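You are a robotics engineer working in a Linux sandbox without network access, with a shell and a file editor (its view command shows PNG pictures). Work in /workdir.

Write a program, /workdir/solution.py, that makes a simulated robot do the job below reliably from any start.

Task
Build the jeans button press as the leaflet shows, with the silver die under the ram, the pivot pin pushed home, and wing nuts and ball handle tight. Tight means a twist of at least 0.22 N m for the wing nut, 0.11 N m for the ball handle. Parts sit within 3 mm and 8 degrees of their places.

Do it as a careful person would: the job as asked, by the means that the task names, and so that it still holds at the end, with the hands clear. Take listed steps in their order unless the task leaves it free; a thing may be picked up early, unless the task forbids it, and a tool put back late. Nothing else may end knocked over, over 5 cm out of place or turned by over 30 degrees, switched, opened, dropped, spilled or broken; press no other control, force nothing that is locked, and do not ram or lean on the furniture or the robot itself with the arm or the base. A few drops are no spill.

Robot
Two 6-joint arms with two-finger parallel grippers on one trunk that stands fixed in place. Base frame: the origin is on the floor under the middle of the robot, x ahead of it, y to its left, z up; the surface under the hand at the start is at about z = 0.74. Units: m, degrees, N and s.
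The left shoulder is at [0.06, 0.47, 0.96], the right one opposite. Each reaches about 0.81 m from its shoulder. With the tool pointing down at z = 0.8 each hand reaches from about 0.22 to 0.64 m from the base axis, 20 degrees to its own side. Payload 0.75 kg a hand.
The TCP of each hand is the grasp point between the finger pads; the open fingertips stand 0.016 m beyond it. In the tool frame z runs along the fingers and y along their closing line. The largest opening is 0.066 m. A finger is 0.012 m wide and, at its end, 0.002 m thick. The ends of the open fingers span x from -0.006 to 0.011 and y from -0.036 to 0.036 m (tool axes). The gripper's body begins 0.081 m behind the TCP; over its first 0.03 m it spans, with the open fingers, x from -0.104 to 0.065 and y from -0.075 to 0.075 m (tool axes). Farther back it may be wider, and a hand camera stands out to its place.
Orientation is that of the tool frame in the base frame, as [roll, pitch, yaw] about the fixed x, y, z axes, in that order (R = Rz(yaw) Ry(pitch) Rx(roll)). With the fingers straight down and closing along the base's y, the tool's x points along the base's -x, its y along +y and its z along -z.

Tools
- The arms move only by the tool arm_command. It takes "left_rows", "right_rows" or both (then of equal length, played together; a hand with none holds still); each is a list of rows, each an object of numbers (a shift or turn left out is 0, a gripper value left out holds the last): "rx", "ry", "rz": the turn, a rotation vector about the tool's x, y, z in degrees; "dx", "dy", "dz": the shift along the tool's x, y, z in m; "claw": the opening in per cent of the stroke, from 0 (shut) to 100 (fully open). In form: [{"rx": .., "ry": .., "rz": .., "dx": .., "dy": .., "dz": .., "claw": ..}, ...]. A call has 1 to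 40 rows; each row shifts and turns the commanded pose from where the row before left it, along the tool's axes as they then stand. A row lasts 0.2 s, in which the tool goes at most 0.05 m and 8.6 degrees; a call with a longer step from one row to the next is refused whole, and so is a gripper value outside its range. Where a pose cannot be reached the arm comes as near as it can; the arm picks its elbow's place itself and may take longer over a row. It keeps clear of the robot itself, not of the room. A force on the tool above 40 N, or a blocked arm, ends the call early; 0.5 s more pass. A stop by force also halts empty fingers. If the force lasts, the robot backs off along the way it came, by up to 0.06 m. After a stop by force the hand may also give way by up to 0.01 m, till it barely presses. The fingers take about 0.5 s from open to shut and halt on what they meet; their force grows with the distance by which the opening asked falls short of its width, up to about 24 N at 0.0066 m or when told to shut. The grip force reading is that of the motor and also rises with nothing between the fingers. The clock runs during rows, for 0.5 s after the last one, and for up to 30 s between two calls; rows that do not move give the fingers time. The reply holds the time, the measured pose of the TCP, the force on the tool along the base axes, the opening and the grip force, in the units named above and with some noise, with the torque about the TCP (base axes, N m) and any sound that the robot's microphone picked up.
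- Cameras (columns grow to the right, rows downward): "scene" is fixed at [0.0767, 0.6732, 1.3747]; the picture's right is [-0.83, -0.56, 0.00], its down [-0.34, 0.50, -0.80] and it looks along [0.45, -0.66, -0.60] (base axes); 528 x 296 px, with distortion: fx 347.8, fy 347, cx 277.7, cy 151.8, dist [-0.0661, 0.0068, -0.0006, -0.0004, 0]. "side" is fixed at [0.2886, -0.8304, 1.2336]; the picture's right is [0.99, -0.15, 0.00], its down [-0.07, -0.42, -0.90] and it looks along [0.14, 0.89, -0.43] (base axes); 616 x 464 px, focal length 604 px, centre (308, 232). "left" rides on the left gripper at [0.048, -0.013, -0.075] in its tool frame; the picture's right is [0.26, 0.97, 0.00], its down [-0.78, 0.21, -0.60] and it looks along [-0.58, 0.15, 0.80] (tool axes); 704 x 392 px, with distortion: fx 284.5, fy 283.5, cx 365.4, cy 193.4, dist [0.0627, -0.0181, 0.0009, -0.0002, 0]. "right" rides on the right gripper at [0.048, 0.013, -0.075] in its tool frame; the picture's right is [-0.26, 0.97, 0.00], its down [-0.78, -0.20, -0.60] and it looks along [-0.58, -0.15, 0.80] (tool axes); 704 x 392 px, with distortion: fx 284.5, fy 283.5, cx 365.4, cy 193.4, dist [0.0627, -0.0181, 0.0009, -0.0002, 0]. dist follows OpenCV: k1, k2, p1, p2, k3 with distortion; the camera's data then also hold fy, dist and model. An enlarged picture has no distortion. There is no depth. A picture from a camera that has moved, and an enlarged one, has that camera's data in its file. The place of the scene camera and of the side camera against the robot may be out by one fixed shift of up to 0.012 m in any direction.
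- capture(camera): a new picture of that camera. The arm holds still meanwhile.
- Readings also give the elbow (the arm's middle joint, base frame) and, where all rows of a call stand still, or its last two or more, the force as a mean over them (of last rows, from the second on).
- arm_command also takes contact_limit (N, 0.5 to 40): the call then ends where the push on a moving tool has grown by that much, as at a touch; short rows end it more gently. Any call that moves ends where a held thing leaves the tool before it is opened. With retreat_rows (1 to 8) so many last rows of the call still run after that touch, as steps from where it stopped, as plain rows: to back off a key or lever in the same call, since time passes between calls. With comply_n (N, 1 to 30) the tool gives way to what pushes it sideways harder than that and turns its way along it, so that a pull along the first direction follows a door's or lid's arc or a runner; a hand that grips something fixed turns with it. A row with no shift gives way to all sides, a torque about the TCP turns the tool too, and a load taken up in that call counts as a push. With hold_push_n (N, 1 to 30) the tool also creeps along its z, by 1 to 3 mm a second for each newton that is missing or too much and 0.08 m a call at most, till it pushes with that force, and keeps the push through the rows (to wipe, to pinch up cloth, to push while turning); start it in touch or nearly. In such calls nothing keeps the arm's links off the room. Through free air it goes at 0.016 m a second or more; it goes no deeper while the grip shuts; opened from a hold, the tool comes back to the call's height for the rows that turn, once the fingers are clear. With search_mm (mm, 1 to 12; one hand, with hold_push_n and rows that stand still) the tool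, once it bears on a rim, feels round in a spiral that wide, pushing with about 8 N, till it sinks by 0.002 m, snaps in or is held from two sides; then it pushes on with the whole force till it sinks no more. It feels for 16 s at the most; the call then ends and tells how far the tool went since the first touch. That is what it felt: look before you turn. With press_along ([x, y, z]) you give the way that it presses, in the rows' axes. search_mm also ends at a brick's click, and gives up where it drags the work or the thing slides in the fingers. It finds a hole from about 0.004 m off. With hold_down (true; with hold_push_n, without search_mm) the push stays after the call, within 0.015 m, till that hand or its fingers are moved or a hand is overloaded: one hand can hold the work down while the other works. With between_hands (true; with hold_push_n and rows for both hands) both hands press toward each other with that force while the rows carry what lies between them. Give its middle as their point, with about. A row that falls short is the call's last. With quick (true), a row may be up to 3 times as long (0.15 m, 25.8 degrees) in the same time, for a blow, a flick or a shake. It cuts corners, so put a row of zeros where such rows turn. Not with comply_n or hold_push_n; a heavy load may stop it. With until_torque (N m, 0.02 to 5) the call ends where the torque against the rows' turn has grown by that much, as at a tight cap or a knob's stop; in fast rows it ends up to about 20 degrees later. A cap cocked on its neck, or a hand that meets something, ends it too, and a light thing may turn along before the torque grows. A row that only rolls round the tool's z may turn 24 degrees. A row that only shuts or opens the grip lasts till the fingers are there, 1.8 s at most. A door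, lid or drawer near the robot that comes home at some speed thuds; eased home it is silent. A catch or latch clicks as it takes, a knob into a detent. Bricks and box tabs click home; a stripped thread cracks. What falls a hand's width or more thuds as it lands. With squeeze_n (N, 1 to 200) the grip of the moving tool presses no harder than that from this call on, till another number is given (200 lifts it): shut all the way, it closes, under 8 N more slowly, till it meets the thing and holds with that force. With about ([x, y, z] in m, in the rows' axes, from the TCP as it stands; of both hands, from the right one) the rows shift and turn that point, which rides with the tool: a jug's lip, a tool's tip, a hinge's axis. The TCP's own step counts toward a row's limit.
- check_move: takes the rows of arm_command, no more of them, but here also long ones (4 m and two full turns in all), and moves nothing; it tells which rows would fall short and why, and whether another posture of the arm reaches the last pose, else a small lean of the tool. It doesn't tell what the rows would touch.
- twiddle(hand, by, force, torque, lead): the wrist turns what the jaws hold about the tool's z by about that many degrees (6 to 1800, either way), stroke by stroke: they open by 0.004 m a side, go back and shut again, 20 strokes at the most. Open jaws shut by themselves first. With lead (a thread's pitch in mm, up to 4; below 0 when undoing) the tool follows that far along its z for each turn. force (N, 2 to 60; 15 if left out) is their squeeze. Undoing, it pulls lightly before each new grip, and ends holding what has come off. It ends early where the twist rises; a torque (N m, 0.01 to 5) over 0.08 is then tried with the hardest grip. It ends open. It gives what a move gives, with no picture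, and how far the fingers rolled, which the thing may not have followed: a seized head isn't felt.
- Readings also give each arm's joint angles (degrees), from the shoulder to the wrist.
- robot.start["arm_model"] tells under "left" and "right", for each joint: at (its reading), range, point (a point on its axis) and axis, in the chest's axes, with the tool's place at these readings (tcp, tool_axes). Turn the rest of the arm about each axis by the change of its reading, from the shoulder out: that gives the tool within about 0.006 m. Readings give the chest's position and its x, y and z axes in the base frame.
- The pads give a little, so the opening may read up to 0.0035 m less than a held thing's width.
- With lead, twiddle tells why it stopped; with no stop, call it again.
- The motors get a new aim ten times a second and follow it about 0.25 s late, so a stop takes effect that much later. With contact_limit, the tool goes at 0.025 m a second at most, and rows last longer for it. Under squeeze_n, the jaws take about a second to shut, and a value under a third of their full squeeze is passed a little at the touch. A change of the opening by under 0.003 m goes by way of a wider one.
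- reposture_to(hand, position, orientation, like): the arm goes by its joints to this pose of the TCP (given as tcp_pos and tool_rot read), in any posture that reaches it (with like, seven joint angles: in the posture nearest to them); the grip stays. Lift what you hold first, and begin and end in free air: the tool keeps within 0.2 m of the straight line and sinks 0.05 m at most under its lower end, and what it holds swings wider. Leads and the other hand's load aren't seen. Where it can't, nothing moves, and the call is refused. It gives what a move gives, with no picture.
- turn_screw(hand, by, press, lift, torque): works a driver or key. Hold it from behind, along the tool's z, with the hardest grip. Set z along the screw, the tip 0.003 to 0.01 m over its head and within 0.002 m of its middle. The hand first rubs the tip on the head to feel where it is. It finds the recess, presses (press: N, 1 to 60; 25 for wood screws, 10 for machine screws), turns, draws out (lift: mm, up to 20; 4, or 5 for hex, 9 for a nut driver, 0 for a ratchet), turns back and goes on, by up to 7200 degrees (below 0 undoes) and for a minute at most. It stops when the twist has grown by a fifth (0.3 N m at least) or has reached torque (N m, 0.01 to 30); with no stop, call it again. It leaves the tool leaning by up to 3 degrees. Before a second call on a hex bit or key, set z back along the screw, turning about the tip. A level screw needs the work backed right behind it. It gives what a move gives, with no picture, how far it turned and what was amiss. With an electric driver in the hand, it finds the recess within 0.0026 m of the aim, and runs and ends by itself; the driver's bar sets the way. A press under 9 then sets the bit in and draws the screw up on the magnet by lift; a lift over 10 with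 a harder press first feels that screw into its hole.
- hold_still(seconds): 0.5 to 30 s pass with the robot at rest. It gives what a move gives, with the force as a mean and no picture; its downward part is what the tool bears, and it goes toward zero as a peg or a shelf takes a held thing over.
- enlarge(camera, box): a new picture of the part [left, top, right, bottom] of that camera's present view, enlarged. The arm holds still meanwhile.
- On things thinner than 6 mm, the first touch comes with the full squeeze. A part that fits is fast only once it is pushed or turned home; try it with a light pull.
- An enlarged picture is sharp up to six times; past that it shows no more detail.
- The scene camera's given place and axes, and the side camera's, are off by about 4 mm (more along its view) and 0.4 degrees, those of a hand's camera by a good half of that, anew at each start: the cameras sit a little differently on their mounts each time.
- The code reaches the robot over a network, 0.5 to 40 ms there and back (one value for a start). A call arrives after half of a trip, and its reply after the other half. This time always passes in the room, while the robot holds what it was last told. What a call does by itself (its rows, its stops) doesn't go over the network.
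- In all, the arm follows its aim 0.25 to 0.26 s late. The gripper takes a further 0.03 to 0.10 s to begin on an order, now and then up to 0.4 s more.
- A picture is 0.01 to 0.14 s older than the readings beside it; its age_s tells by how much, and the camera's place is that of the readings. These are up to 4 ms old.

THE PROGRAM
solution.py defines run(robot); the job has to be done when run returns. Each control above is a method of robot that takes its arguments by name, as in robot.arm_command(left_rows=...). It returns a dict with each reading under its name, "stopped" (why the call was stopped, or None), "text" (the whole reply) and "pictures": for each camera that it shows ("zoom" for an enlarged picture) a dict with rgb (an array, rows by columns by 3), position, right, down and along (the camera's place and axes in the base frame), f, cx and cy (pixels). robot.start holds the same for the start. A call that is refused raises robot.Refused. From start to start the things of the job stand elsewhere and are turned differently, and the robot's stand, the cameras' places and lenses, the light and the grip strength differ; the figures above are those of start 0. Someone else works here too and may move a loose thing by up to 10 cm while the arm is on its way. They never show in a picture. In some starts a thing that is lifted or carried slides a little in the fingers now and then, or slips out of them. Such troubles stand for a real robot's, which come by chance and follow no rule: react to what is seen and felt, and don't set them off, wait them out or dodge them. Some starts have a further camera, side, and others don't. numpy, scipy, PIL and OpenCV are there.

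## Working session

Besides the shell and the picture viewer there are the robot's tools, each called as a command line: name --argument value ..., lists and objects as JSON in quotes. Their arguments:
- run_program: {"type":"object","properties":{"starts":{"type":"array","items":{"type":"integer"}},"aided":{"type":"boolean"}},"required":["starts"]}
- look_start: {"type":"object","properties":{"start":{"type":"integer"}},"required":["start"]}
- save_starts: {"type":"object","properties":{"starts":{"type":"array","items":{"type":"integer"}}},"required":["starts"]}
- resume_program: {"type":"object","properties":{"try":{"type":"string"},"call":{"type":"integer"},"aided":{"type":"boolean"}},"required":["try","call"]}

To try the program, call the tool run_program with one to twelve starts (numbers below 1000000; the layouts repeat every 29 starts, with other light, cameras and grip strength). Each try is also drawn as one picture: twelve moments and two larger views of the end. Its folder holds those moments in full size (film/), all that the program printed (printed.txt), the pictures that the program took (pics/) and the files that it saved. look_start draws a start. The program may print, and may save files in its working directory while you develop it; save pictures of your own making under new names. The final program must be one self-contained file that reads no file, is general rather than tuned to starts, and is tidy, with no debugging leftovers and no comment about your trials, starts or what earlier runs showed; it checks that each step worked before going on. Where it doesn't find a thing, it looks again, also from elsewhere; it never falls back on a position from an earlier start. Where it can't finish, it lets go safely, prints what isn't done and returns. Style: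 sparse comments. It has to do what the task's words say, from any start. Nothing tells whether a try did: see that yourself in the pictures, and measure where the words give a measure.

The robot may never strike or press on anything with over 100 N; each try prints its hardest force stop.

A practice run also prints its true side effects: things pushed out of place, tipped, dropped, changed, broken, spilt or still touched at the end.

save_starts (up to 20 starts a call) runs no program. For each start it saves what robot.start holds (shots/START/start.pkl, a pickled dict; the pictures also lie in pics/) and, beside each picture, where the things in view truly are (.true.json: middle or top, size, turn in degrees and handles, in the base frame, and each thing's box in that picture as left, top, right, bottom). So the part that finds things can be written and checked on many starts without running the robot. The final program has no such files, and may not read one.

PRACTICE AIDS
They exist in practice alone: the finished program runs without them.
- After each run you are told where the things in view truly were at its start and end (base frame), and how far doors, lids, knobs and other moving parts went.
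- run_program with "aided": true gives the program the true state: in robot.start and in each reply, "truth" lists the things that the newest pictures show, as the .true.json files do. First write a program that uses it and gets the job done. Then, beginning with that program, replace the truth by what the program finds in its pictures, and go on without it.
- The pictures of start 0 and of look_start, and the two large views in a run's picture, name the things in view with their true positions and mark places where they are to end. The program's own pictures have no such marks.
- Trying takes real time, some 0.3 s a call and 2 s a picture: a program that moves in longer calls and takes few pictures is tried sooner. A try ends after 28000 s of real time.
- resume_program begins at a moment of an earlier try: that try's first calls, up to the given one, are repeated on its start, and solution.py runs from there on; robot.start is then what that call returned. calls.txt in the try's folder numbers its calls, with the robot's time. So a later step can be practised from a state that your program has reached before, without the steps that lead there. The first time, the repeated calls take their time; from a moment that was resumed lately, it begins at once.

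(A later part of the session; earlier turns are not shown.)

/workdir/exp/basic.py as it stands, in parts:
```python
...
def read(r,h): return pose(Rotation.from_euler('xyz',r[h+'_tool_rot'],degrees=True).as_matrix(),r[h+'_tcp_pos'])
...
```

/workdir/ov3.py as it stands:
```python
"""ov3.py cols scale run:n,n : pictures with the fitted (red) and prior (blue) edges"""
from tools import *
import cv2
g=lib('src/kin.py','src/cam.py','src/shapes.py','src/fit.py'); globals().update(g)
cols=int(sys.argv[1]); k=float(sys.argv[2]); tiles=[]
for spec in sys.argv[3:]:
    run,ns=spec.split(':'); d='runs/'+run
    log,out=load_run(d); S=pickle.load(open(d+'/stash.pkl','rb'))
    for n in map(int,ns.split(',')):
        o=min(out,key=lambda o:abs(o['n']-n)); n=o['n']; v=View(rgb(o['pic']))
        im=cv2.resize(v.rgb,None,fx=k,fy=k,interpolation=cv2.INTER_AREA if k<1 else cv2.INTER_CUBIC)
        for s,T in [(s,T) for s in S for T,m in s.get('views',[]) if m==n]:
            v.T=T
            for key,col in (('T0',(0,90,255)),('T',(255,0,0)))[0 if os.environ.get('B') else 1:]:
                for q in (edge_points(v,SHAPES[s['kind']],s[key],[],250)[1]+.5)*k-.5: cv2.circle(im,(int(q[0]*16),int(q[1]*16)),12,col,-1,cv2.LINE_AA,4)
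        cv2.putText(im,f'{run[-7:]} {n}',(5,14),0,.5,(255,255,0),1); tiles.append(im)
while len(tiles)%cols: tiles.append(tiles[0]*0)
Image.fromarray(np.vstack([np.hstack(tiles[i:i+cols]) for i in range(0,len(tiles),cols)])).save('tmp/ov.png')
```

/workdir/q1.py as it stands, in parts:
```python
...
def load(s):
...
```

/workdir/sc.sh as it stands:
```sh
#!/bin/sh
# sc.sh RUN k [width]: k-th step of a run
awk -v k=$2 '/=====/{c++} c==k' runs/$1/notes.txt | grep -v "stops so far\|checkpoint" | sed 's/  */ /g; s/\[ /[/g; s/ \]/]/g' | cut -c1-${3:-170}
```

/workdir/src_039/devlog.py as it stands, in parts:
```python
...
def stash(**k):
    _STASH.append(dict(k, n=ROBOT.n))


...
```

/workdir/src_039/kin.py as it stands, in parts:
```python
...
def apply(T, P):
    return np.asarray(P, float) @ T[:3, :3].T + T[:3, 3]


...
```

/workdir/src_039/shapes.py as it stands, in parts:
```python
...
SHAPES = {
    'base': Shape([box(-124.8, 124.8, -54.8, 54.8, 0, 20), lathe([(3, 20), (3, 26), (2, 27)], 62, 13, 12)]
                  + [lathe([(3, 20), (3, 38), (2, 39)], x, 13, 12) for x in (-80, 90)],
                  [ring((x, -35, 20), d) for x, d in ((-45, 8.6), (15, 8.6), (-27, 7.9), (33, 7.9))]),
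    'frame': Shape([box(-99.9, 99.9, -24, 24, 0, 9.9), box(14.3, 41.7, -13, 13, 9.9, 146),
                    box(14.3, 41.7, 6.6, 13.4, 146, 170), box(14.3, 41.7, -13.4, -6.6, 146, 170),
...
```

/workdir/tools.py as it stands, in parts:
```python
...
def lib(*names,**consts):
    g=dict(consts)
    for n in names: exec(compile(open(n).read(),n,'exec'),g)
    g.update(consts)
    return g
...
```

View /workdir/tmp/ov.png

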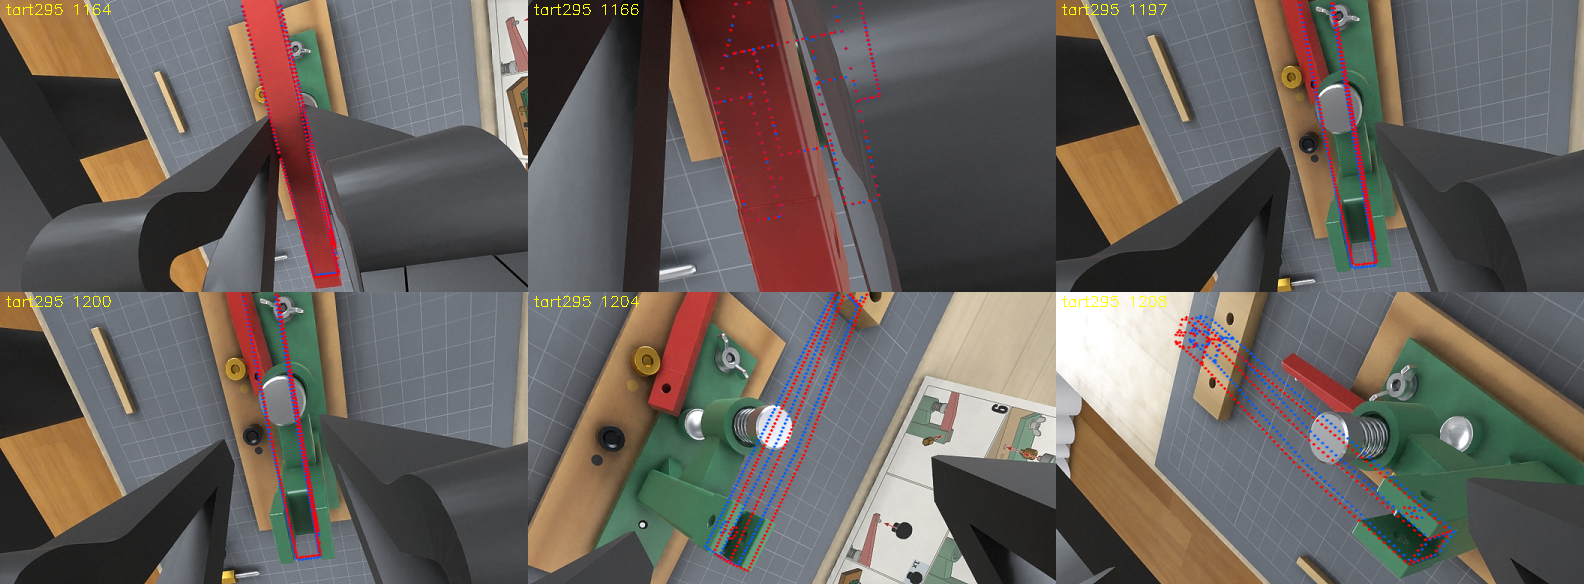

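```bash
cd /workdir && cat > lv.py <<'E'
from tools import *
g=lib('src/kin.py','src/cam.py','src/shapes.py','src/fit.py'); globals().update(g)
import glob
for d in sorted(glob.glob(sys.argv[1])):
    if not os.path.exists(d+'/stash.pkl'): continue
    log=pickle.load(open(d+'/log.pkl','rb')); S=pickle.load(open(d+'/stash.pkl','rb'))
    T={n:r.get('truth') for n,name,kw,r in log if r.get('pictures')}
    notes=open(d+'/notes.txt').read().split('\n')
    for s in S:
        if s.get('kind')=='lever' and any(l.startswith('[%d]   gauge lever'%s['n']) for l in notes):
            t=[t for t in T.get(s['n']) or [] if t['name']=='press lever']
            if t:
                t=t[0]; A=s['T']; B=s['T0']
                print(d[-12:],s['n'],'fit pitch %.1f roll %.1f'%(np.degrees(np.arcsin(A[2,0])),np.degrees(np.arcsin(A[2,1]))),'due %.1f'%np.degrees(np.arcsin(B[2,0])),'tilt fit %.1f'%np.degrees(np.arccos(A[2,2])),'true',t.get('tilt'),{k:v for k,v in t.items() if k in('size',)}, 'dc',np.round((np.array(t['centre'])-apply(A,SHAPES['lever'].middle))*1e3))
E
python lv.py 'runs/039_*'
```

```text
039_start290 862 fit pitch 2.1 roll -0.2 due 2.4 tilt fit 2.1 true 0 {'size': [0.164, 0.012, 0.02]} dc [-9. -0. -3.]
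039_start290 885 fit pitch -0.4 roll -6.5 due 1.5 tilt fit 6.5 true 6 {'size': [0.164, 0.012, 0.02]} dc [-9. -2.  1.]
039_start290 887 fit pitch -4.2 roll 0.2 due -2.0 tilt fit 4.2 true 4 {'size': [0.164, 0.012, 0.02]} dc [-8. -3.  2.]
039_start291 79 fit pitch -1.1 roll 18.3 due -0.3 tilt fit 18.3 true 18 {'size': [0.164, 0.012, 0.02]} dc [ 2. -7. -2.]
039_start291 81 fit pitch -1.2 roll 0.7 due -0.5 tilt fit 1.4 true 1 {'size': [0.164, 0.012, 0.02]} dc [ 3. -7. -3.]
039_start291 1143 fit pitch -0.7 roll -0.2 due 1.2 tilt fit 0.7 true 0 {'size': [0.164, 0.012, 0.02]} dc [  1. -10.  -2.]
039_start291 1145 fit pitch -2.7 roll 0.1 due -2.2 tilt fit 2.7 true 2 {'size': [0.164, 0.012, 0.02]} dc [  2. -10.  -2.]
039_start295 1162 fit pitch -7.2 roll -1.6 due -0.4 tilt fit 7.4 true 1 {'size': [0.164, 0.012, 0.02]} dc [-9. -1.  0.]
039_start295 1164 fit pitch -5.9 roll 0.5 due -7.0 tilt fit 6.0 true 1 {'size': [0.164, 0.012, 0.02]} dc [-9. -0. -0.]
039_start297 1139 fit pitch 0.2 roll 1.0 due 0.4 tilt fit 1.0 true 1 {'size': [0.164, 0.012, 0.02]} dc [ 3. -1.  1.]
039_start297 1142 fit pitch 0.3 roll 0.6 due 0.2 tilt fit 0.7 true 0 {'size': [0.164, 0.012, 0.02]} dc [2. 1. 1.]
039_start298 1231 fit pitch 0.3 roll 0.6 due 0.9 tilt fit 0.7 true 0 {'size': [0.164, 0.012, 0.02]} dc [-7.  9.  0.]
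039_start298 1233 fit pitch 0.0 roll 0.3 due -0.2 tilt fit 0.3 true 0 {'size': [0.164, 0.012, 0.02]} dc [-8. 10.  0.]
039_start300 898 fit pitch -1.9 roll -0.1 due -1.2 tilt fit 1.9 true 1 {'size': [0.164, 0.012, 0.02]} dc [ -8. -10.   1.]
039_start300 900 fit pitch 0.2 roll -0.2 due -0.8 tilt fit 0.3 true 1 {'size': [0.164, 0.012, 0.02]} dc [ -8. -10.   0.]
039_start303 1192 fit pitch 2.2 roll -3.6 due 2.1 tilt fit 4.3 true 1 {'size': [0.164, 0.012, 0.02]} dc [-9. -1. -3.]
039_start303 1194 fit pitch -0.1 roll -3.6 due -0.2 tilt fit 3.6 true 3 {'size': [0.164, 0.012, 0.02]} dc [-8. -1. -2.]
039_start305 990 fit pitch 1.0 roll 0.2 due 1.0 tilt fit 1.0 true 0 {'size': [0.164, 0.012, 0.02]} dc [-8.  9. -0.]
039_start305 992 fit pitch 0.3 roll -0.3 due 0.1 tilt fit 0.5 true 1 {'size': [0.164, 0.012, 0.02]} dc [-9. 11. -1.]
039_start306 982 fit pitch 0.4 roll 0.9 due 0.7 tilt fit 0.9 true 0 {'size': [0.164, 0.012, 0.02]} dc [11.  9. -3.]
039_start306 984 fit pitch 0.8 roll -3.1 due -0.2 tilt fit 3.3 true 1 {'size': [0.164, 0.012, 0.02]} dc [12.  9. -2.]
039_start306 1056 fit pitch 5.0 roll 24.4 due 3.0 tilt fit 25.0 true 25 {'size': [0.164, 0.012, 0.02]} dc [11.  4.  1.]
039_start306 1058 fit pitch 1.5 roll 0.6 due 2.2 tilt fit 1.6 true 1 {'size': [0.164, 0.012, 0.02]} dc [11.  0.  2.]
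039_start306 1126 fit pitch 1.2 roll -56.8 due 2.7 tilt fit 56.8 true 57 {'size': [0.164, 0.012, 0.02]} dc [12. 10. -1.]
039_start306 1128 fit pitch -1.1 roll 0.4 due -1.1 tilt fit 1.2 true 2 {'size': [0.164, 0.012, 0.02]} dc [11. 11.  0.]
039_start309 1101 fit pitch 0.1 roll 6.5 due 3.7 tilt fit 6.5 true 7 {'size': [0.164, 0.012, 0.02]} dc [2. 4. 0.]
039_start309 1103 fit pitch -3.7 roll -1.4 due -3.6 tilt fit 3.9 true 4 {'size': [0.164, 0.012, 0.02]} dc [1. 4. 1.]
```

```bash
cd /workdir && export OMP_NUM_THREADS=1 && B=1 python ov3.py 2 1.15 039_start295:1162,1164 039_start290:885,887 && cat src/fit.py
```

```text
def edge_points(view, shape, T, blockers, count):
    """The shape's visible edges: points in the world, their pixels, and unit normals in the picture."""
    eye = view.T[:3, 3]
    P, along = shape.outline(apply(inv(T), eye), count * (8 if shape.radius > 0.06 else 1))
    P, along = apply(T, P), along @ T[:3, :3].T
    px = view.project(P)
    keep = view.inside(px, 3) & ((P - eye) @ view.T[:3, 2] > 0.02)
    keep &= np.diff(np.floor(np.cumsum(keep) * min(1, count / (keep.sum() + 1e-9))), prepend=0) > 0
    for other, place, grow in [(shape, T, -0.0002)] + list(blockers) + view.blockers:
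        if keep.any():
            back = inv(place)
            keep[keep] = ~other.hides(apply(back, P[keep]), apply(back, eye), grow)
    P, px = P[keep], px[keep]
    d = view.project(P + along[keep] * 1e-4) - px
    return P, px, d[:, ::-1] * [1, -1] / (np.linalg.norm(d, axis=1, keepdims=True) + 1e-9)


def edges_near(view, px, normal, reach, most=4):
    """Offsets along each normal at which the picture has an edge, and how clear these edges are."""
    coarse = max(1.0, reach / 14)
    step = 0.7 * coarse
    offsets = np.arange(-int(reach / step) - 2, int(reach / step) + 3) * step
    line = px[:, None] + offsets[:, None] * normal[:, None]
    side = (normal[:, ::-1] * [1, -1])[:, None] * 1.6 * coarse
    one, two, three = view.colours(np.array([line - side, line, line + side]), 0.7 * coarse)
    mean = (one + two + three) / 3
    level = np.sqrt(mean[:, 1:-1].mean(2) / 120 + 0.15)
    across = np.linalg.norm(mean[:, 2:] - mean[:, :-2], axis=2) / level
    slant = np.linalg.norm(one - three, axis=2)[:, 1:-1] * (step / 1.6 / coarse) / level
    lo, mid, hi = across[:, :-2], across[:, 1:-1], across[:, 2:]
    clear = mid ** 2 / (mid ** 2 + 12 ** 2 + 12 * slant[:, 1:-1] ** 2) * ((mid > lo) & (mid >= hi))
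    where = offsets[2:-2] + step * np.clip(0.5 * (lo - hi) / np.minimum(lo - 2 * mid + hi, -1e-6), -0.5, 0.5)
    clear = clear * view.inside(line[:, 2:-2], 1) * (0.5 + 0.5 * mid / (mid.max(1, keepdims=True) + 1e-6))
    best = np.argsort(-clear, axis=1)[:, :most]
    return np.take_along_axis(where, best, 1), np.take_along_axis(clear, best, 1)


def leeway(shift, turn, axes=np.eye(3)):
    """Information matrix of a pose known to so many mm and degrees along the given axes."""
    B = np.kron(np.eye(2), axes)
    return B @ np.diag(1 / np.r_[np.broadcast_to(shift, 3) * 1e-3, np.radians(np.broadcast_to(turn, 3))] ** 2) @ B.T


def fit_shape(views, shape, T, prior, reach=0.004, blockers=(), count=260, pivot=None, expected=None):
    """Moves T till the shape's edges lie on those in the pictures.

    Returns the pose, the share of the edges that were found, and how many were in view.
    """
    pivot = shape.middle if pivot is None else np.asarray(pivot, float)
    expected = T if expected is None else expected
    share, total = 0.0, 0
    for span in (reach, reach * 0.6, max(reach * 0.25, 0.0006), 0.0005):
        centre = apply(T, pivot)
        rows = []
        for view in views:
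            P, px, normal = edge_points(view, shape, T, blockers, count)
            if len(P) < 4:
                continue
            slope = np.column_stack([np.sum((view.project(P + e * 1e-5) - px) * normal, 1) for e in np.eye(3)]) * 1e5
            width = max(span * view.f[0] / np.linalg.norm(centre - view.T[:3, 3]), 2.0)
            rows.append((np.hstack([slope, np.cross(P - centre, slope)]), *edges_near(view, px, normal, width * 1.3),
                         np.full(len(P), width), np.full(len(P), max(0.7, 0.00015 * np.linalg.norm(slope, axis=1).mean()))))
        if not rows:
            return T, 0.0, 0
        J, where, clear, width, floor = (np.concatenate(column) for column in zip(*rows))
        off = np.r_[centre - apply(expected, pivot), rotvec(T[:3, :3] @ expected[:3, :3].T)]
        x = np.zeros(6)
        for part in (0.6, 0.5, 0.4, 0.3, 0.25, 0.2):
            sigma = np.maximum(width * part, floor)
            miss = where - (J @ x)[:, None]
            like = clear * np.exp(-0.5 * (miss / sigma[:, None]) ** 2)
            like /= like.sum(1, keepdims=True) + 0.15
            w = like.sum(1) / (2.5 * floor * np.sqrt(sigma / floor)) ** 2
            pull = np.sum(like * miss, 1) / (like.sum(1) + 1e-9)
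            x += np.linalg.solve((J.T * w) @ J + prior, J.T @ (w * pull) - prior @ (off + x))
        R = rot(x[3:])
        T = pose(R, centre + x[:3] - R @ centre) @ T
        miss = (where - (J @ x)[:, None]) / (1.6 * floor[:, None])
        share, total = float(np.mean(np.max(np.minimum(clear * 1.6, 1) * np.exp(-0.5 * miss ** 2), 1))), len(J)
    return T, share, total
```

View /workdir/tmp/ov.png

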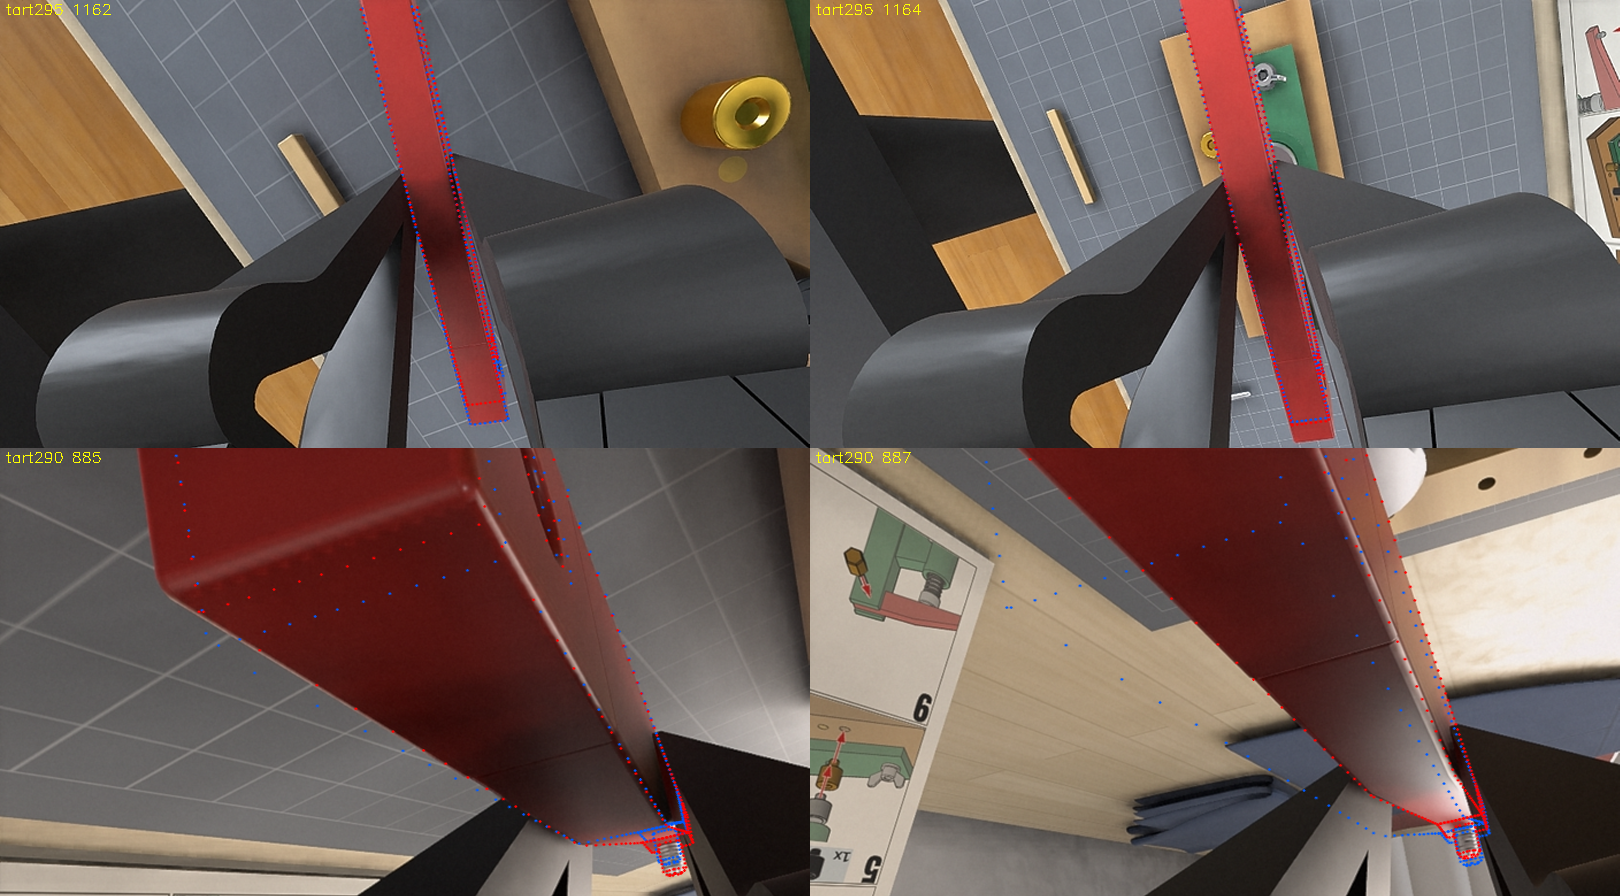

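```bash
cd /workdir && for s in 290 291 297 298 300 303 305 309; do echo "-- $s"; ./sc.sh 039_start$s 11 150 | grep -v " go \|probe\|width" | tail -9 | cut -c1-150; done
```

```text
-- 290
[875] plan lever right ((10, 0, 12), (0, 1, 0)) 50 -1 4.43 True
[878] fit lever [-0.7 0.2 1.3] [2.5 1.7 1.2] 0.763 230 1
[885] gauge lever [-0.8 -0. 0.2] [-0.4 -1.8 -0.2] 0.719 3
[887] gauge lever [3.5 0. 4.1] [0.1 -2.2 0.2] 0.77 43
[888] aim [0.4 -0.6 -0.1] [-0. -0. -0.1] 0.743 26 1
[888] aim frame [0. 0. 0.] [0. 0. 0.] 0 0
[919] press 0.9/17.6 0.5/8.7 0.7/5.1 0.4/0.6 0.4/0.6 0.5/0.6 turn [1.5 -0.9 0.2]
[923] fit lever [1.2 -0.6 -1.7] [-0.1 -2.3 -0.2] 0.779 231 1
[923] TRUE lever [-38.2 0.4 158.] yaw 0 tilt 0 | base [482. -20. 765.] -91
-- 291
[1129] plan lever right ((10, 0, 12), (0, 1, 0)) 50 1 1.04 True
[1133] fit lever [1.6 -0.2 -0.3] [0.7 2.9 -0.1] 0.943 259 1
[1143] gauge lever [0.9 0.2 -0.2] [-0.3 1.9 -0.3] 0.948 3
[1145] gauge lever [0.3 0.1 -0.1] [0.2 0.5 0.3] 0.895 3
[1147] aim [-0.8 0.5 0.1] [0. 0. -0.2] 0.966 52 1
[1147] aim frame [0. 0. 0.] [0. 0. 0.] 0 0
[1163] press 0.5/18.4 0.9/12.0 0.6/6.9 1.4/5.7 1.6/2.1 1.9/1.9 2.1/1.6 2.2/1.4 turn [0.7 -0.1 -1.7]
[1167] fit lever [-2.1 1.4 1.] [0.5 2.6 1.6] 0.829 259 1
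[1167] TRUE lever [-41.2 -1.5 158.] yaw 2 tilt 0 | base [549. -79. 765.] -99
-- 297
[1126] plan lever right ((10, 0, 12), (0, 1, 0)) 50 -1 3.63 True
[1130] fit lever [-0.7 0. 0.3] [0.2 0.1 -0.] 0.818 239 1
[1139] gauge lever [-0.3 0.2 1.6] [-0. -0.1 -0.3] 0.751 3
[1142] gauge lever [0.2 0. 0.1] [0.1 0.2 -0.1] 0.826 3
[1143] aim [0.4 -0.2 -0.2] [-0. 0. -0.1] 0.683 43 1
[1143] aim frame [0. 0. 0.] [0. 0. 0.] 0 0
[1155] press 1.1/18.3 1.2/15.2 0.6/10.5 1.1/5.1 0.4/0.6 0.2/-0.5 0.2/-0.6 0.9/-1.1 turn [-0.6 -0.6 0.8]
[1159] fit lever [1.6 -0.5 -0.9] [-0. -0.5 -0.7] 0.701 238 1
[1159] TRUE lever [-40.5 1.8 158.] yaw -1 tilt 0 | base [437. 80. 765.] -92
-- 298
[1215] plan lever right ((10, 0, 12), (0, 1, 0)) 50 -1 2.49 True
[1220] fit lever [-0.7 1. 0.2] [-0.3 0.1 0.] 0.803 238 1
[1231] gauge lever [-0.3 -0. 1.1] [0.8 -0.5 0.3] 0.867 3
[1233] gauge lever [0.2 -0. 0.2] [0. 0.2 0.] 0.86 3
[1234] aim [0. -0.3 0.1] [0. 0. -0.1] 0.712 64 1
[1234] aim frame [0. 0. 0.] [0. 0. 0.] 0 0
[1251] press 0.5/18.6 0.5/16.8 0.3/13.4 0.6/10.9 0.2/6.0 0.3/1.4 0.3/1.3 0.3/1.2 turn [0.9 -1. -0.9]
[1255] fit lever [-0.8 0.3 -1.4] [0.4 0.3 1.3] 0.769 218 1
[1255] TRUE lever [-39.6 -1.8 158.] yaw 2 tilt 0 | base [479. 30. 765.] -93
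-- 300
[887] plan lever left ((10, 0, 12), (0, 1, 0)) -30 -1 1.5 True
[891] fit lever [0.1 -0.6 1.] [0.4 -0.9 -0.3] 0.862 254 1
[898] gauge lever [-0.2 0.2 0.1] [-1.4 -0.7 -0.2] 0.9 3
[900] gauge lever [0.3 -0.3 -0.2] [1.4 1. 0.1] 0.866 3
[902] aim [0.6 -0.6 0.8] [0.1 0.2 0.1] 0.779 281 1
[902] aim frame [-0.1 -0.1 -0.3] [0.2 -0.1 0.1] 0.783 299
[916] press 0.4/19.0 0.9/14.9 0.6/12.8 0.8/8.4 1.4/6.0 0.2/-0.4 0.2/-0.9 0.2/-1.5 turn [-1.5 -0.7 1.2]
[920] fit lever [1.6 0.3 -0.] [-1. -0. -0.9] 0.844 245 1
[920] TRUE lever [-41.3 1.4 158.] yaw -1 tilt 0 | base [483. 32. 765.] -91
-- 303
[1176] plan lever right ((10, 0, 12), (0, 1, 0)) 30 1 0.654 True
[1180] fit lever [1.9 2.3 3.8] [-1.9 1.2 0.2] 0.914 259 1
[1192] gauge lever [-0.8 0.4 0.6] [2.3 -0.1 1.1] 0.887 3
[1194] gauge lever [-0.5 -0. 0.3] [0.9 -0.1 0.4] 0.92 3
[1196] aim [1. -0.2 0.9] [0.1 0. 0.5] 0.878 85 1
[1196] aim frame [0. 0. 0.] [0. -0. -0.1] 0.932 26
[1217] press 0.7/17.4 0.9/12.5 0.6/9.3 0.7/4.2 1.0/4.1 1.1/3.6 1.2/3.2 1.2/3.1 1.3/3.0 1.3/2.2 1.5/1.4 1.5/1.3 1.6/1.3 turn [0.1 -1.4 -1.7]
[1221] fit lever [-0.7 2.2 1.] [-0.4 0.2 1.1] 0.865 259 1
[1221] TRUE lever [-41. -0.5 158.] yaw 0 tilt 0 | base [498. -114. 765.] -94
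-- 305
[980] plan lever left ((10, 0, 12), (0, 1, 0)) -10 -1 0.177 True
[983] fit lever [0.4 0.2 0.5] [0.4 0.2 0.] 0.811 253 1
[990] gauge lever [-0. -0.3 0.4] [-0.3 -0. 0.] 0.928 3
[992] gauge lever [0. -0.1 0.] [0. 0.3 -0.] 0.919 3
[993] aim [-0. -1.7 1.] [0.2 0.1 0.2] 0.835 138 1
[993] aim frame [-0.1 0. 0.] [-0. -0.1 0.] 0.757 167
[1012] press 0.6/17.2 0.7/14.6 0.2/6.8 0.7/4.3 1.0/0.4 1.0/0.2 0.9/-0.8 1.0/-1.0 1.0/-1.4 turn [-1.1 -2. -0.6]
[1016] fit lever [-0.8 -1.1 0.5] [-1.1 0.3 1.] 0.857 252 1
[1016] TRUE lever [-38.2 -0.6 158.] yaw 0 tilt 0 | base [482. 127. 765.] -91
-- 309
[1088] plan lever left ((10, 0, 12), (0, 1, 0)) -50 1 2.95 True
[1093] fit lever [2.4 -4.7 -0.1] [-4.1 -5.9 0.5] 0.702 259 1
[1101] gauge lever [-0.3 -0. -0.2] [0.6 3.5 0.4] 0.896 3
[1103] gauge lever [0.4 0.3 0.] [0.9 0.1 -1.1] 0.882 3
[1105] aim [-0.2 1.6 0.9] [-0.3 0.1 -0.2] 0.821 221 1
[1105] aim frame [-0. -0.1 -0.] [-0.1 -0. -0.1] 0.833 252
[1119] press 0.7/18.3 0.6/12.3 0.5/7.7 1.1/2.6 0.4/0.3 0.3/0.1 0.3/0.1 turn [0.8 -0.2 -0.1]
[1123] fit lever [0.7 -0.3 -1.8] [-0.2 1.7 0.2] 0.793 237 1
[1123] TRUE lever [-45.1 1.2 158.] yaw 0 tilt 0 | base [549. -21. 765.] -80
```

```bash
cd /workdir && ./sc.sh 039_start309 12 250 | grep -v " go " | head -50
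```

```text
[1123] ===== pin clock 1544
[1123] plan pin right ((0, 0, 41), (0, 1, 0)) 80 1 1.26 True
[1127] fit pin [1.6 0.1 0.6] [0.3 -2.9 0.4] 0.79 234 1
[1135] width 17 of 17 off [-0.3 0.2 -0.6]
[1137] gauge pin [-0.2 0.1 0.2] [30.4 -0.7 -3.6] 0.79 30
[1139] gauge pin [-0.1 0.1 0.3] [-0.8 0.3 -1.] 0.826 30
[1141] aim [0.3 -1.3 0.4] [0.4 -0.3 0.5] 0.705 368 1
[1141] aim frame [0. 0. 0.] [0.1 -0. -0.] 0.707 350
[1149] probe 1.0/5.6T 1.2/5.1T 0.6/5.7 1.4/2.4T 0.4/2.3 1.6/0.6 1.1/-2.0 0.3/-2.9 met [0.2 -1.1 -1.1] turn [0.7 2.2 1.4]
[1151] press 3.3/1.7 3.4/0.2 turn [0.4 0.2 0.2]
[1154] TRUE pin [26.7 -52.1 156.] yaw -2 tilt 90 | base [549. -21. 765.] -80
[1156] aim [-0.5 -1. -0.1] [0.3 -0.1 -0.1] 0.611 446 1
[1156] aim frame [0.1 0.1 -0.1] [0.1 0. -0.] 0.628 495
[1157] pin not seen 0
[1160] aim [0.5 -0.6 0.2] [0.3 0.1 -0.1] 0.641 459 1
[1160] aim frame [0.1 0. -0.1] [0.1 0. -0.] 0.649 519
[1161] pin not seen 0
[1165] aim [-0.8 -0.9 0.3] [0.3 -0. 0.2] 0.629 537 1
[1165] aim frame [0.1 -0.1 -0.] [0.1 0. -0.] 0.608 626
[1166] pin not seen 0
[1170] aim [1.1 -0.6 1.] [-0. 0.1 -0.2] 0.786 415 1
[1170] aim frame [-0. 0. 0.] [0.2 -0. -0.1] 0.804 550
[1171] pin not seen 0
[1171] SETBACK the pin is not in the fork 
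[1181] found pin [458.8 -58.1 753.6] 0.02 0.281 rival 0 
[1181] seek 0 4 missing [] doubtful [] 0
[1181] plan pin right ((0, 0, 41), (0, 1, 0)) 100 1 6.03 False
[1186] fit pin [0.5 0.4 -0.] [-1. 0.7 0.7] 0.704 243 1
[1194] width 17 of 17 off [-1. 1.2 0.4]
[1196] gauge pin [-0.5 -0.4 -0.4] [27.7 0.1 5.] 0.81 30
[1199] gauge pin [0.1 -0. -0.2] [-0.1 -0.1 0.2] 0.827 30
[1205] press 0.5/9.9 1.8/3.4 0.8/0.7 0.4/-0.0 0.3/-0.1 0.5/-0.2 turn [-0.3 0.2 0.1]
[1209] fit pin [0.8 0.5 -0.2] [1. 1.4 -0.3] 0.722 242 1
[1209] plan pin right ((0, 0, 41), (0, 1, 0)) 90 -1 1.68 True
[1212] fit pin [-0.6 -0.8 0.1] [0.1 0. -0.1] 0.774 252 1
[1217] width 17 of 17 off [-0.8 -0.1 -0.2]
[1219] gauge pin [0.1 -0.1 0.1] [-29.6 -0.2 0.4] 0.775 30
[1222] gauge pin [0. 0. -0.2] [0.2 0.1 -0.1] 0.817 30
[1223] aim [1.4 0.8 0.] [0. -0. 0.6] 0.989 93 1
[1223] aim frame [0. 0. 0.] [0. 0. 0.] 0 0
[1232] probe 1.8/7.8T 0.5/9.0 0.9/6.7T 0.7/4.5T 0.6/6.1 0.4/3.9 1.2/1.3 0.3/-1.4 0.6/-3.7 met [0.2 -1. -0.7] turn [-0. 1.7 2.]
[1233] press 3.5/-0.7 turn [-0. 0.8 -0.6]
[1235] >> arm_command None heard: thud
[1236] TRUE pin [28.2 -49.3 159.] yaw -1 tilt 90 | base [549. -21. 765.] -80
[1238] aim [-0.3 -0.4 -0.] [0.5 0.2 -0.3] 0.678 352 1
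[1238] aim frame [0.2 -0.5 -0.] [0.1 -0.1 -0.2] 0.735 430
[1239] pin not seen 0
[1243] aim [-0.2 -2.9 0.2] [0.3 0.1 -0.2] 0.616 486 1
[1243] aim frame [0.1 0. -0.2] [0.1 0. -0.1] 0.635 513
[1244] pin not seen 0
```

```bash
cd /workdir && export OMP_NUM_THREADS=1 && B=1 python ov3.py 2 1.15 039_start309:1093,1101,1103,1123 && sed -n 1,60p src/shapes.py
```

```text
class Solid:
    """A convex body, given by its corners in mm."""

    def __init__(self, corners):
        P = self.corners = np.asarray(corners, float) / 1000
        hull = ConvexHull(P)
        eq = hull.equations
        self.planes = eq[np.unique(np.round(eq * [1, 1, 1, 100], 3), axis=0, return_index=True)[1]]
        face, k = np.nonzero(hull.neighbors > np.arange(len(eq))[:, None])
        edges = np.stack([P[hull.simplices[face, (k + 1) % 3]], P[hull.simplices[face, (k + 2) % 3]],
                          eq[face, :3], eq[hull.neighbors[face, k], :3]], 1)
        self.edges = edges[np.sum(edges[:, 2] * edges[:, 3], 1) < 0.99999]
        self.triangles = P[hull.simplices]


def box(x0, x1, y0, y1, z0, z1):
    return Solid([(x, y, z) for x in (x0, x1) for y in (y0, y1) for z in (z0, z1)])


def slab(outline, y0, y1):
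    return Solid([(x, y, z) for x, z in outline for y in (y0, y1)])


def lathe(profile, x=0, y=0, sides=24):
    turn = np.arange(sides) * 2 * np.pi / sides
    return Solid([(x + r * math.cos(a), y + r * math.sin(a), z) for r, z in profile for a in turn])


def ring(centre, diameter, normal=UP):
    """The rim of a hole or a mark on a flat face, as edges."""
    normal = unit(normal)
    u = unit(np.cross(normal, [0.9, 0.1, 0.3]))
    turn = np.linspace(0, 2 * np.pi, 25)[:, None]
    P = (centre + diameter / 2 * (np.cos(turn) * u + np.sin(turn) * np.cross(normal, u))) / 1000
    return np.stack([P[:-1], P[1:], np.tile(normal, (24, 1)), np.tile(normal, (24, 1))], 1)


class Shape:
    """Convex bodies joined to one thing."""

    def __init__(self, solids, rings=()):
        self.solids, self.rings = solids, list(rings)
        self.planes = np.vstack([s.planes for s in solids])
        self.firsts = np.cumsum([0] + [len(s.planes) for s in solids[:-1]])
        self.edges = np.vstack([s.edges for s in solids] + list(rings))
        bend = np.sum(self.edges[:, 2] * self.edges[:, 3], 1)
        self.sharp = (bend < 0.8) | (bend > 0.999999)
        self.corners = np.vstack([s.corners for s in solids])
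        self.middle = (self.corners.min(0) + self.corners.max(0)) / 2
        self.radius = np.linalg.norm(self.corners - self.middle, axis=1).max()

    def decks(self):
        """The middle, half sides and height of each body that stands on the ground."""
        spans = [(s.corners.min(0), s.corners.max(0)) for s in self.solids]
        return np.array([[*(low + high)[:2] / 2, *(high - low)[:2] / 2, high[2]] for low, high in spans if low[2] < 0.001])

    def gap(self, P):
```

View /workdir/tmp/ov.png

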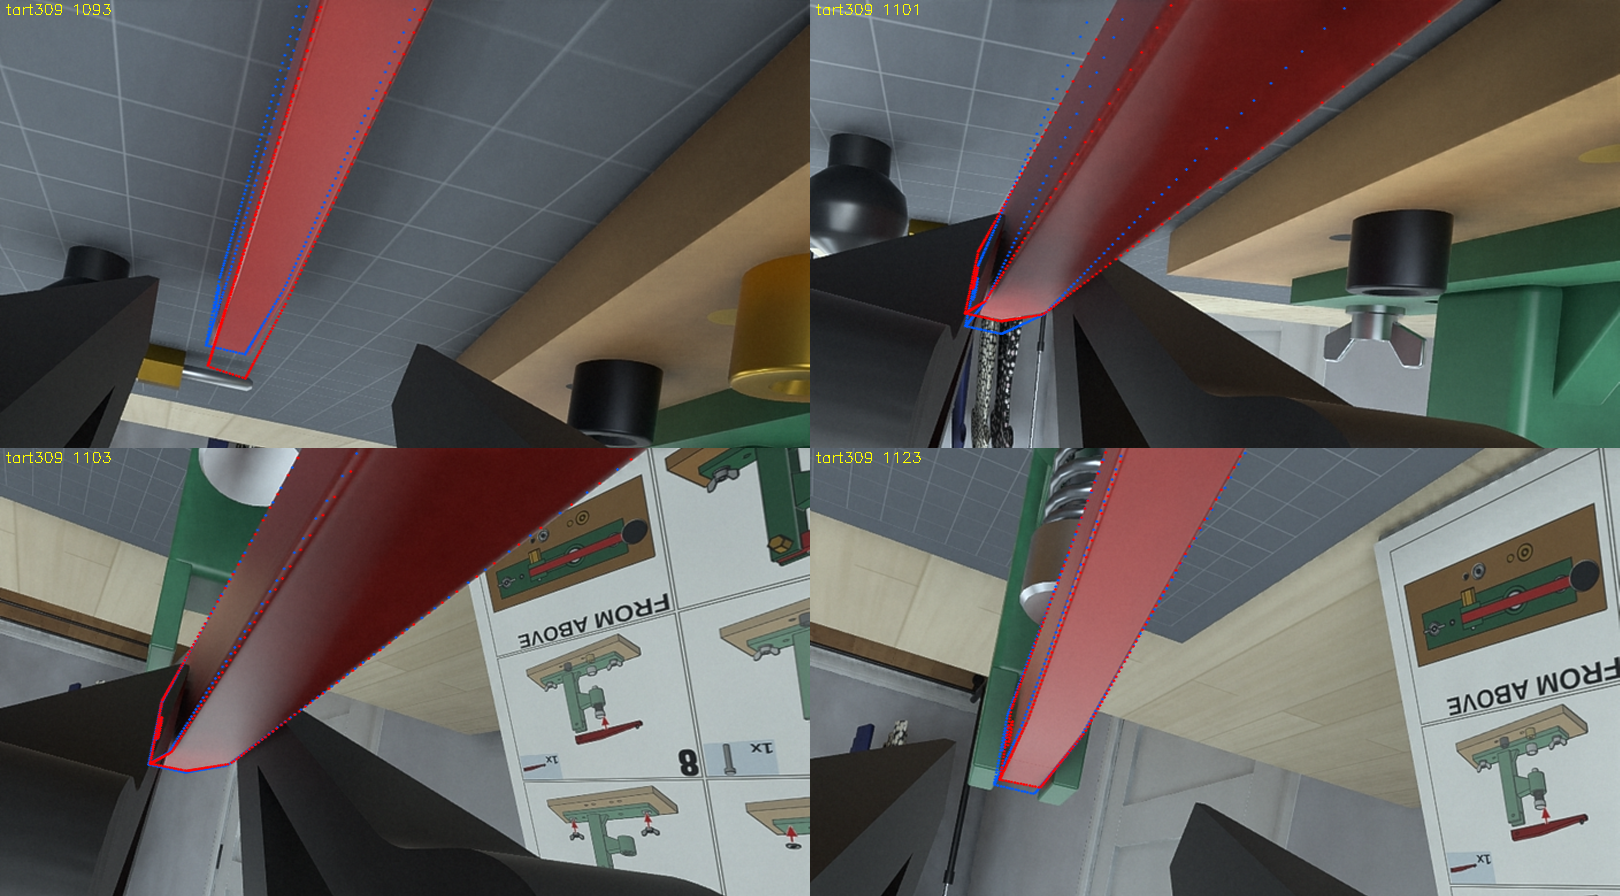

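```bash
cd /workdir && ./sc.sh 039_start305 4 200 | grep -v " go " | head -36; echo; ./sc.sh 039_start305 5 200 | grep -v " go " | head -40
```

```text
[246] ===== wing nut clock 367
[246] plan wing nut left ((0, 0, 12.5), (1, 0, 0)) 20 1 0.0947 True
[249] fit wing nut [-0. -0. -0.2] [0.1 -0.1 0.7] 0.698 237 1
[254] width 32.8 of 33.6 off [-0.5 0.3 1.1]
[256] gauge wing nut [0.2 -0.1 0.4] [-0.4 -0.1 0.5] 0.68 3
[258] gauge wing nut [-0.1 0. 0.1] [0.1 0.4 -0.4] 0.753 3
[260] aim [1.1 -1.1 -0.4] [-0.1 0.4 -0.5] 0.712 459 1
[260] aim base [-0.2 0.6 0.7] [0.1 0.1 0.3] 0.952 363
[283] probe 3.4/9.1T 0.4/8.7 2.6/7.4T 1.2/7.4T 0.8/6.3 0.9/5.4T 0.9/3.1T 1.0/3.7T 0.8/3.5T 1.2/2.6T 0.9/3.3T 1.2/2.8T 0.8/2.6T 0.7/2.6T 0.6/2.7 1.1/2.1T 0.7/1.0 0.8/1.0 0.9/0.8 1.0/0.7W 0.3/-0.6W 0.2/
[283] start thread 108
[286] pull [0. 0. 8.] moved [-0.2 0.1 1.4] seen 1.43
[286] TRUE wing nut [-85. 0. 27.] yaw 208 tilt 0 | base [479. 130. 765.] -90
[291] fit wing nut [-0.5 0.3 0.] [0. 0.3 0.5] 0.693 237 1
[291] TRUE wing nut [-85. 0. 27.] yaw 208 tilt 0 | base [479. 130. 765.] -90
[291] Fork left 18 75 -30 1.55 slope -0.08
[295] aim [1.1 -0.6 0.2] [0.6 1.1 -0.4] 0.814 580 1
[295] aim base [-0.3 0.6 -0.] [-0. -0.1 0.4] 0.966 501
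[296] fit wing nut [-0.2 0.1 -2.1] [-0.1 -0.5 -0.1] 0.613 237 15
[296] watch: off [-0.6 0.4 3.4]
[305] stroke 0 from 47.3 by 183 twist 0.02 width 21.1 miss [-0.9 1.3 -2.5]
[309] aim [0.8 -0.5 0.2] [0.2 -0. -0.8] 0.711 339 1
[309] aim base [-0.5 0.7 -0.2] [-0.2 0.2 0.6] 0.958 476
[310] fit wing nut [0.6 -1. 2.] [0. -0.1 -9.8] 0.691 206 1
[310] watch: off [-0. -0.5 5.]
[310] lag -10 turns 0.705
[310] TRUE wing nut [-85. 0. 27.] yaw 52 tilt 0 | base [479. 130. 765.] -90
[314] stroke 1 from 23 by 207 twist 0.06 width 21.6 miss [-1.8 0.6 -3.8]
[319] stroke 2 from 13 by 217 twist 0.05 width 21.7 miss [-1.4 0.2 -3.9]
[320] >> arm_command stopped in row 4 (left hand): the held thing left the tool; the commanded pose is now the measured one stopped in row 4 (left hand): the held thing left the tool; the commanded po
[326] stroke 3 from 13 by 217 twist 0.08 width 21.7 miss [-1. 0.2 -3.7]
[327] >> arm_command stopped in row 4 (left hand): the held thing left the tool; the commanded pose is now the measured one stopped in row 4 (left hand): the held thing left the tool; the commanded po
[334] stroke 4 from 13 by 217 twist 0.08 width 21.6 miss [-1.7 0.3 -4.2]
[338] aim [0.7 -0.6 0.2] [0.3 -0. -0.7] 0.725 312 1
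[338] aim base [-0.5 0.6 -0.3] [-0.2 0.2 0.6] 0.953 433
[339] fit wing nut [-0.1 0.4 0.7] [-0.1 0.1 -4.1] 0.679 203 1
[339] watch: off [-0.1 -0.2 3.7]

[425] ===== wing nut clock 656
[425] plan wing nut right ((0, 0, 12.5), (1, 0, 0)) 120 1 22.7 False
[429] fit wing nut [-0. 0.2 -0.3] [-0.3 0. 1.4] 0.532 210 1
[435] width 32.8 of 33.6 off [-0.3 0.4 0.3]
[437] gauge wing nut [0. -0.1 -0.9] [0.1 0.3 0.7] 0.667 3
[440] gauge wing nut [0. 0.1 0.1] [-0.4 -0.1 -0.2] 0.654 3
[445] press 0.8/9.8 1.2/5.9 1.3/2.8 1.1/1.0 0.3/-0.7 turn [-0. -0.1 0.]
[449] fit wing nut [-3.1 -2. -0.] [-0.1 0.1 -9.4] 0.267 191 7
[449] SETBACK the wing nut has not stayed as it was put down 
[457] seek 0 4 missing ['wing nut'] doubtful [] 4
[475] seek 1 16 missing ['wing nut'] doubtful [] 4
[494] seek 2 28 missing ['wing nut'] doubtful [] 4
[508] seek 3 36 missing ['wing nut'] doubtful [] 4
[521] seek 4 44 missing ['wing nut'] doubtful [] 4
[580] seek 0 42 missing ['wing nut'] doubtful [] 4
[605] seek 1 58 missing ['wing nut'] doubtful [] 4
[618] seek 2 66 missing ['wing nut'] doubtful [] 4
[677] seek 3 108 missing ['wing nut'] doubtful [] 4
[684] seek 4 112 missing ['wing nut'] doubtful [] 4
[684] SETBACK the wing nut is not to be found 
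[698] OVERTIME
[698] FAILED mount
```

```bash
cd /workdir && grep -n "stage\|staging" runs/039_start306/notes.txt | head -20; ./sc.sh 039_start306 9 200 | grep -v " go " | head -12; grep -n "spring" runs/039_start306/notes.txt | head -8 | cut -c1-200; ./sc.sh 039_start291 13 170 | grep -v " go \|aim\|fit \|piece\|watch" | head -60
```

```text
33:[64] stage? spring inf inf
[721] ===== spring clock 1064
[721] SETBACK no way to grip the spring 
[724] SETBACK no way to grip the spring 
[725] SETBACK no way to grip the spring 
[726] SETBACK no way to grip the spring 
[727] SETBACK no way to grip the spring 
[728] SETBACK no way to grip the spring 
[729] SETBACK no way to grip the spring 
[729] FAILED mount
29:[64] found spring [307.1 227.9 755.3] 0 0.261 rival 0.00535 
33:[64] stage? spring inf inf
358:[721] ===== spring clock 1064
359:[721] SETBACK no way to grip the spring 
360:[724] SETBACK no way to grip the spring 
361:[725] SETBACK no way to grip the spring 
362:[726] SETBACK no way to grip the spring 
363:[727] SETBACK no way to grip the spring 
[1224] ===== ball clock 1668
[1224] plan ball right ((0, 0, 21.5), (0, 1, 0)) 50 -1 3.78 True
[1232] width 29.8 of 32 off [-0.6 -1.6 1.3]
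[1234] gauge ball [-0.3 -0. -0.2] [-0.2 -0.5 0.4] 0.709 3
[1236] gauge ball [-0. -0.1 0.2] [0.1 -0.3 0.1] 0.718 3
[1236] peek 12 210
[1251] probe 2.5/6.4T 1.0/6.4T 1.5/4.1T 1.7/1.4 1.2/-0.1 0.8/-1.9 0.8/-1.9 0.8/-2.0 0.9/-2.0W 2.6/-2.3W 0.5/-2.3W 1.1/-2.6 met [-1. -0.8 -0.] turn [0.5 -0.6 -0.]
[1251] start thread 48
[1258] pull [4.9 -0.8 9.] moved [5.4 -1.3 6.5] seen -8.34
[1259] followed 1.09 0.785 330
[1259] TRUE ball [-109.6 1.8 186.] yaw 194 tilt 3 | base [549. -79. 765.] -99
[1264] TRUE ball [-110.8 -3.4 179.] yaw 195 tilt 0 | base [549. -79. 765.] -99
[1264] orbit left 45 -1 78 1.49
[1280] SETBACK something is in the way 
[1283] orbit left 55 1 36 1.76
[1298] >> arm_command stopped in row 3 (left hand): the torque grew by the amount asked; the commanded pose is now the measured one stopped in row 3 (left hand): the torq
[1300] stroke 0.133 by 0.0954 twist 1.00 drag 0.08 miss [0. -0.2 -0.2]
[1302] TRUE ball [-110.8 -3.4 179.] yaw 195 tilt 0 | base [549. -79. 765.] -99
[1313] twists 0.08 0.09 0.08 0.09 0.11 0.03 0.08 0.10 0.04 width 30 miss [-0.6 -0.1 -0.2]
[1315] stroke 0.149 stiff by 36 twist 0.09 drag 0.08 miss [-1.7 0.2 0.1]
[1317] TRUE ball [-111. -2.4 179.] yaw 158 tilt 0 | base [549. -79. 765.] -99
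[1322] stroke 0.249 by 36 twist 0.13 drag 0.09 miss [-0.5 -0.3 0.3]
[1325] TRUE ball [-110. -2.3 179.] yaw 122 tilt 0 | base [549. -79. 765.] -99
[1332] stroke 0.349 by 36 twist 0.10 drag 0.09 miss [-1.1 -1.2 0.1]
[1335] TRUE ball [-110.1 -1.3 179.] yaw 85 tilt 0 | base [549. -79. 765.] -99
[1338] stroke 0.449 by 36 twist 0.06 drag 0.10 miss [-0.7 -0.8 0.6]
[1340] TRUE ball [-109.3 -0.2 179.] yaw 49 tilt 0 | base [549. -79. 765.] -99
[1343] stroke 0.549 by 36 twist 0.10 drag 0.09 miss [-1.2 -0.7 0.6]
[1345] TRUE ball [-109.4 0.8 179.] yaw 13 tilt 0 | base [549. -79. 765.] -99
[1348] stroke 0.649 by 36 twist 0.05 drag 0.10 miss [-2. -0.9 1.4]
[1350] TRUE ball [-109.8 2.8 179.] yaw -23 tilt 0 | base [549. -79. 765.] -99
[1357] stroke 0.749 by 36 twist -0.01 drag 0.09 miss [-1.8 -1.4 0.3]
[1359] TRUE ball [-109.2 5.9 179.] yaw -60 tilt 0 | base [549. -79. 765.] -99
[1366] stroke 0.849 by 36 twist 0.03 drag 0.09 miss [-1.4 -0.9 -0.]
[1368] TRUE ball [-109.2 5.9 179.] yaw 259 tilt 0 | base [549. -79. 765.] -99
[1371] stroke 0.949 by 36 twist 0.09 drag 0.06 miss [-1.1 -0.9 0.1]
[1373] TRUE ball [-109.2 5.9 179.] yaw 222 tilt 0 | base [549. -79. 765.] -99
[1377] stroke 1.05 by 36 twist -0.01 drag 0.06 miss [-1. -1.4 -0.1]
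[1379] TRUE ball [-109.2 5.9 178.] yaw 184 tilt 0 | base [549. -79. 765.] -99
[1382] stroke 1.15 by 36 twist -0.03 drag 0.05 miss [-1.4 -0.6 0.7]
[1384] TRUE ball [-109.2 5.9 178.] yaw 147 tilt 0 | base [549. -79. 765.] -99
[1387] stroke 1.25 by 36 twist -0.08 drag 0.03 miss [0.1 -0.8 -0.1]
[1389] TRUE ball [-109.2 5.9 178.] yaw 110 tilt 0 | base [549. -79. 765.] -99
[1392] stroke 1.35 by 36 twist -0.13 drag -0.01 miss [-0.9 -1. 0.2]
[1394] TRUE ball [-110.2 5.8 178.] yaw 74 tilt 0 | base [549. -79. 765.] -99
[1397] stroke 1.45 by 36 twist -0.00 drag -0.01 miss [-0.4 -0.5 -0.6]
[1399] TRUE ball [-110.2 5.8 178.] yaw 38 tilt 0 | base [549. -79. 765.] -99
[1402] stroke 1.55 by 36 twist -0.05 drag -0.01 miss [0.1 -0.2 0.]
[1404] TRUE ball [-110.2 5.8 178.] yaw 1 tilt 0 | base [549. -79. 765.] -99
[1407] stroke 1.65 by 36 twist -0.11 drag -0.03 miss [-0.2 -0.3 3.1]
[1409] TRUE ball [-109.2 5.9 178.] yaw -35 tilt 0 | base [549. -79. 765.] -99
[1412] stroke 1.75 by 36 twist -0.01 drag -0.05 miss [-1.7 -1.6 0.9]
[1414] TRUE ball [-109.2 5.9 178.] yaw -71 tilt 0 | base [549. -79. 765.] -99
[1417] stroke 1.85 by 36 twist -0.03 drag -0.05 miss [-1.5 -0.7 0.]
[1419] TRUE ball [-109.2 5.9 178.] yaw 252 tilt 0 | base [549. -79. 765.] -99
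[1422] stroke 1.95 by 36 twist -0.02 drag -0.05 miss [-1.6 -1.5 1.1]
[1424] TRUE ball [-109.2 5.9 177.] yaw 215 tilt 0 | base [549. -79. 765.] -99
[1427] stroke 2.05 by 36 twist -0.02 drag -0.03 miss [-1.8 -1. 0.4]
[1429] TRUE ball [-109.2 5.9 177.] yaw 180 tilt 0 | base [549. -79. 765.] -99
[1432] stroke 2.15 by 36 twist -0.02 drag -0.02 miss [-2.5 -1.3 0.2]
```

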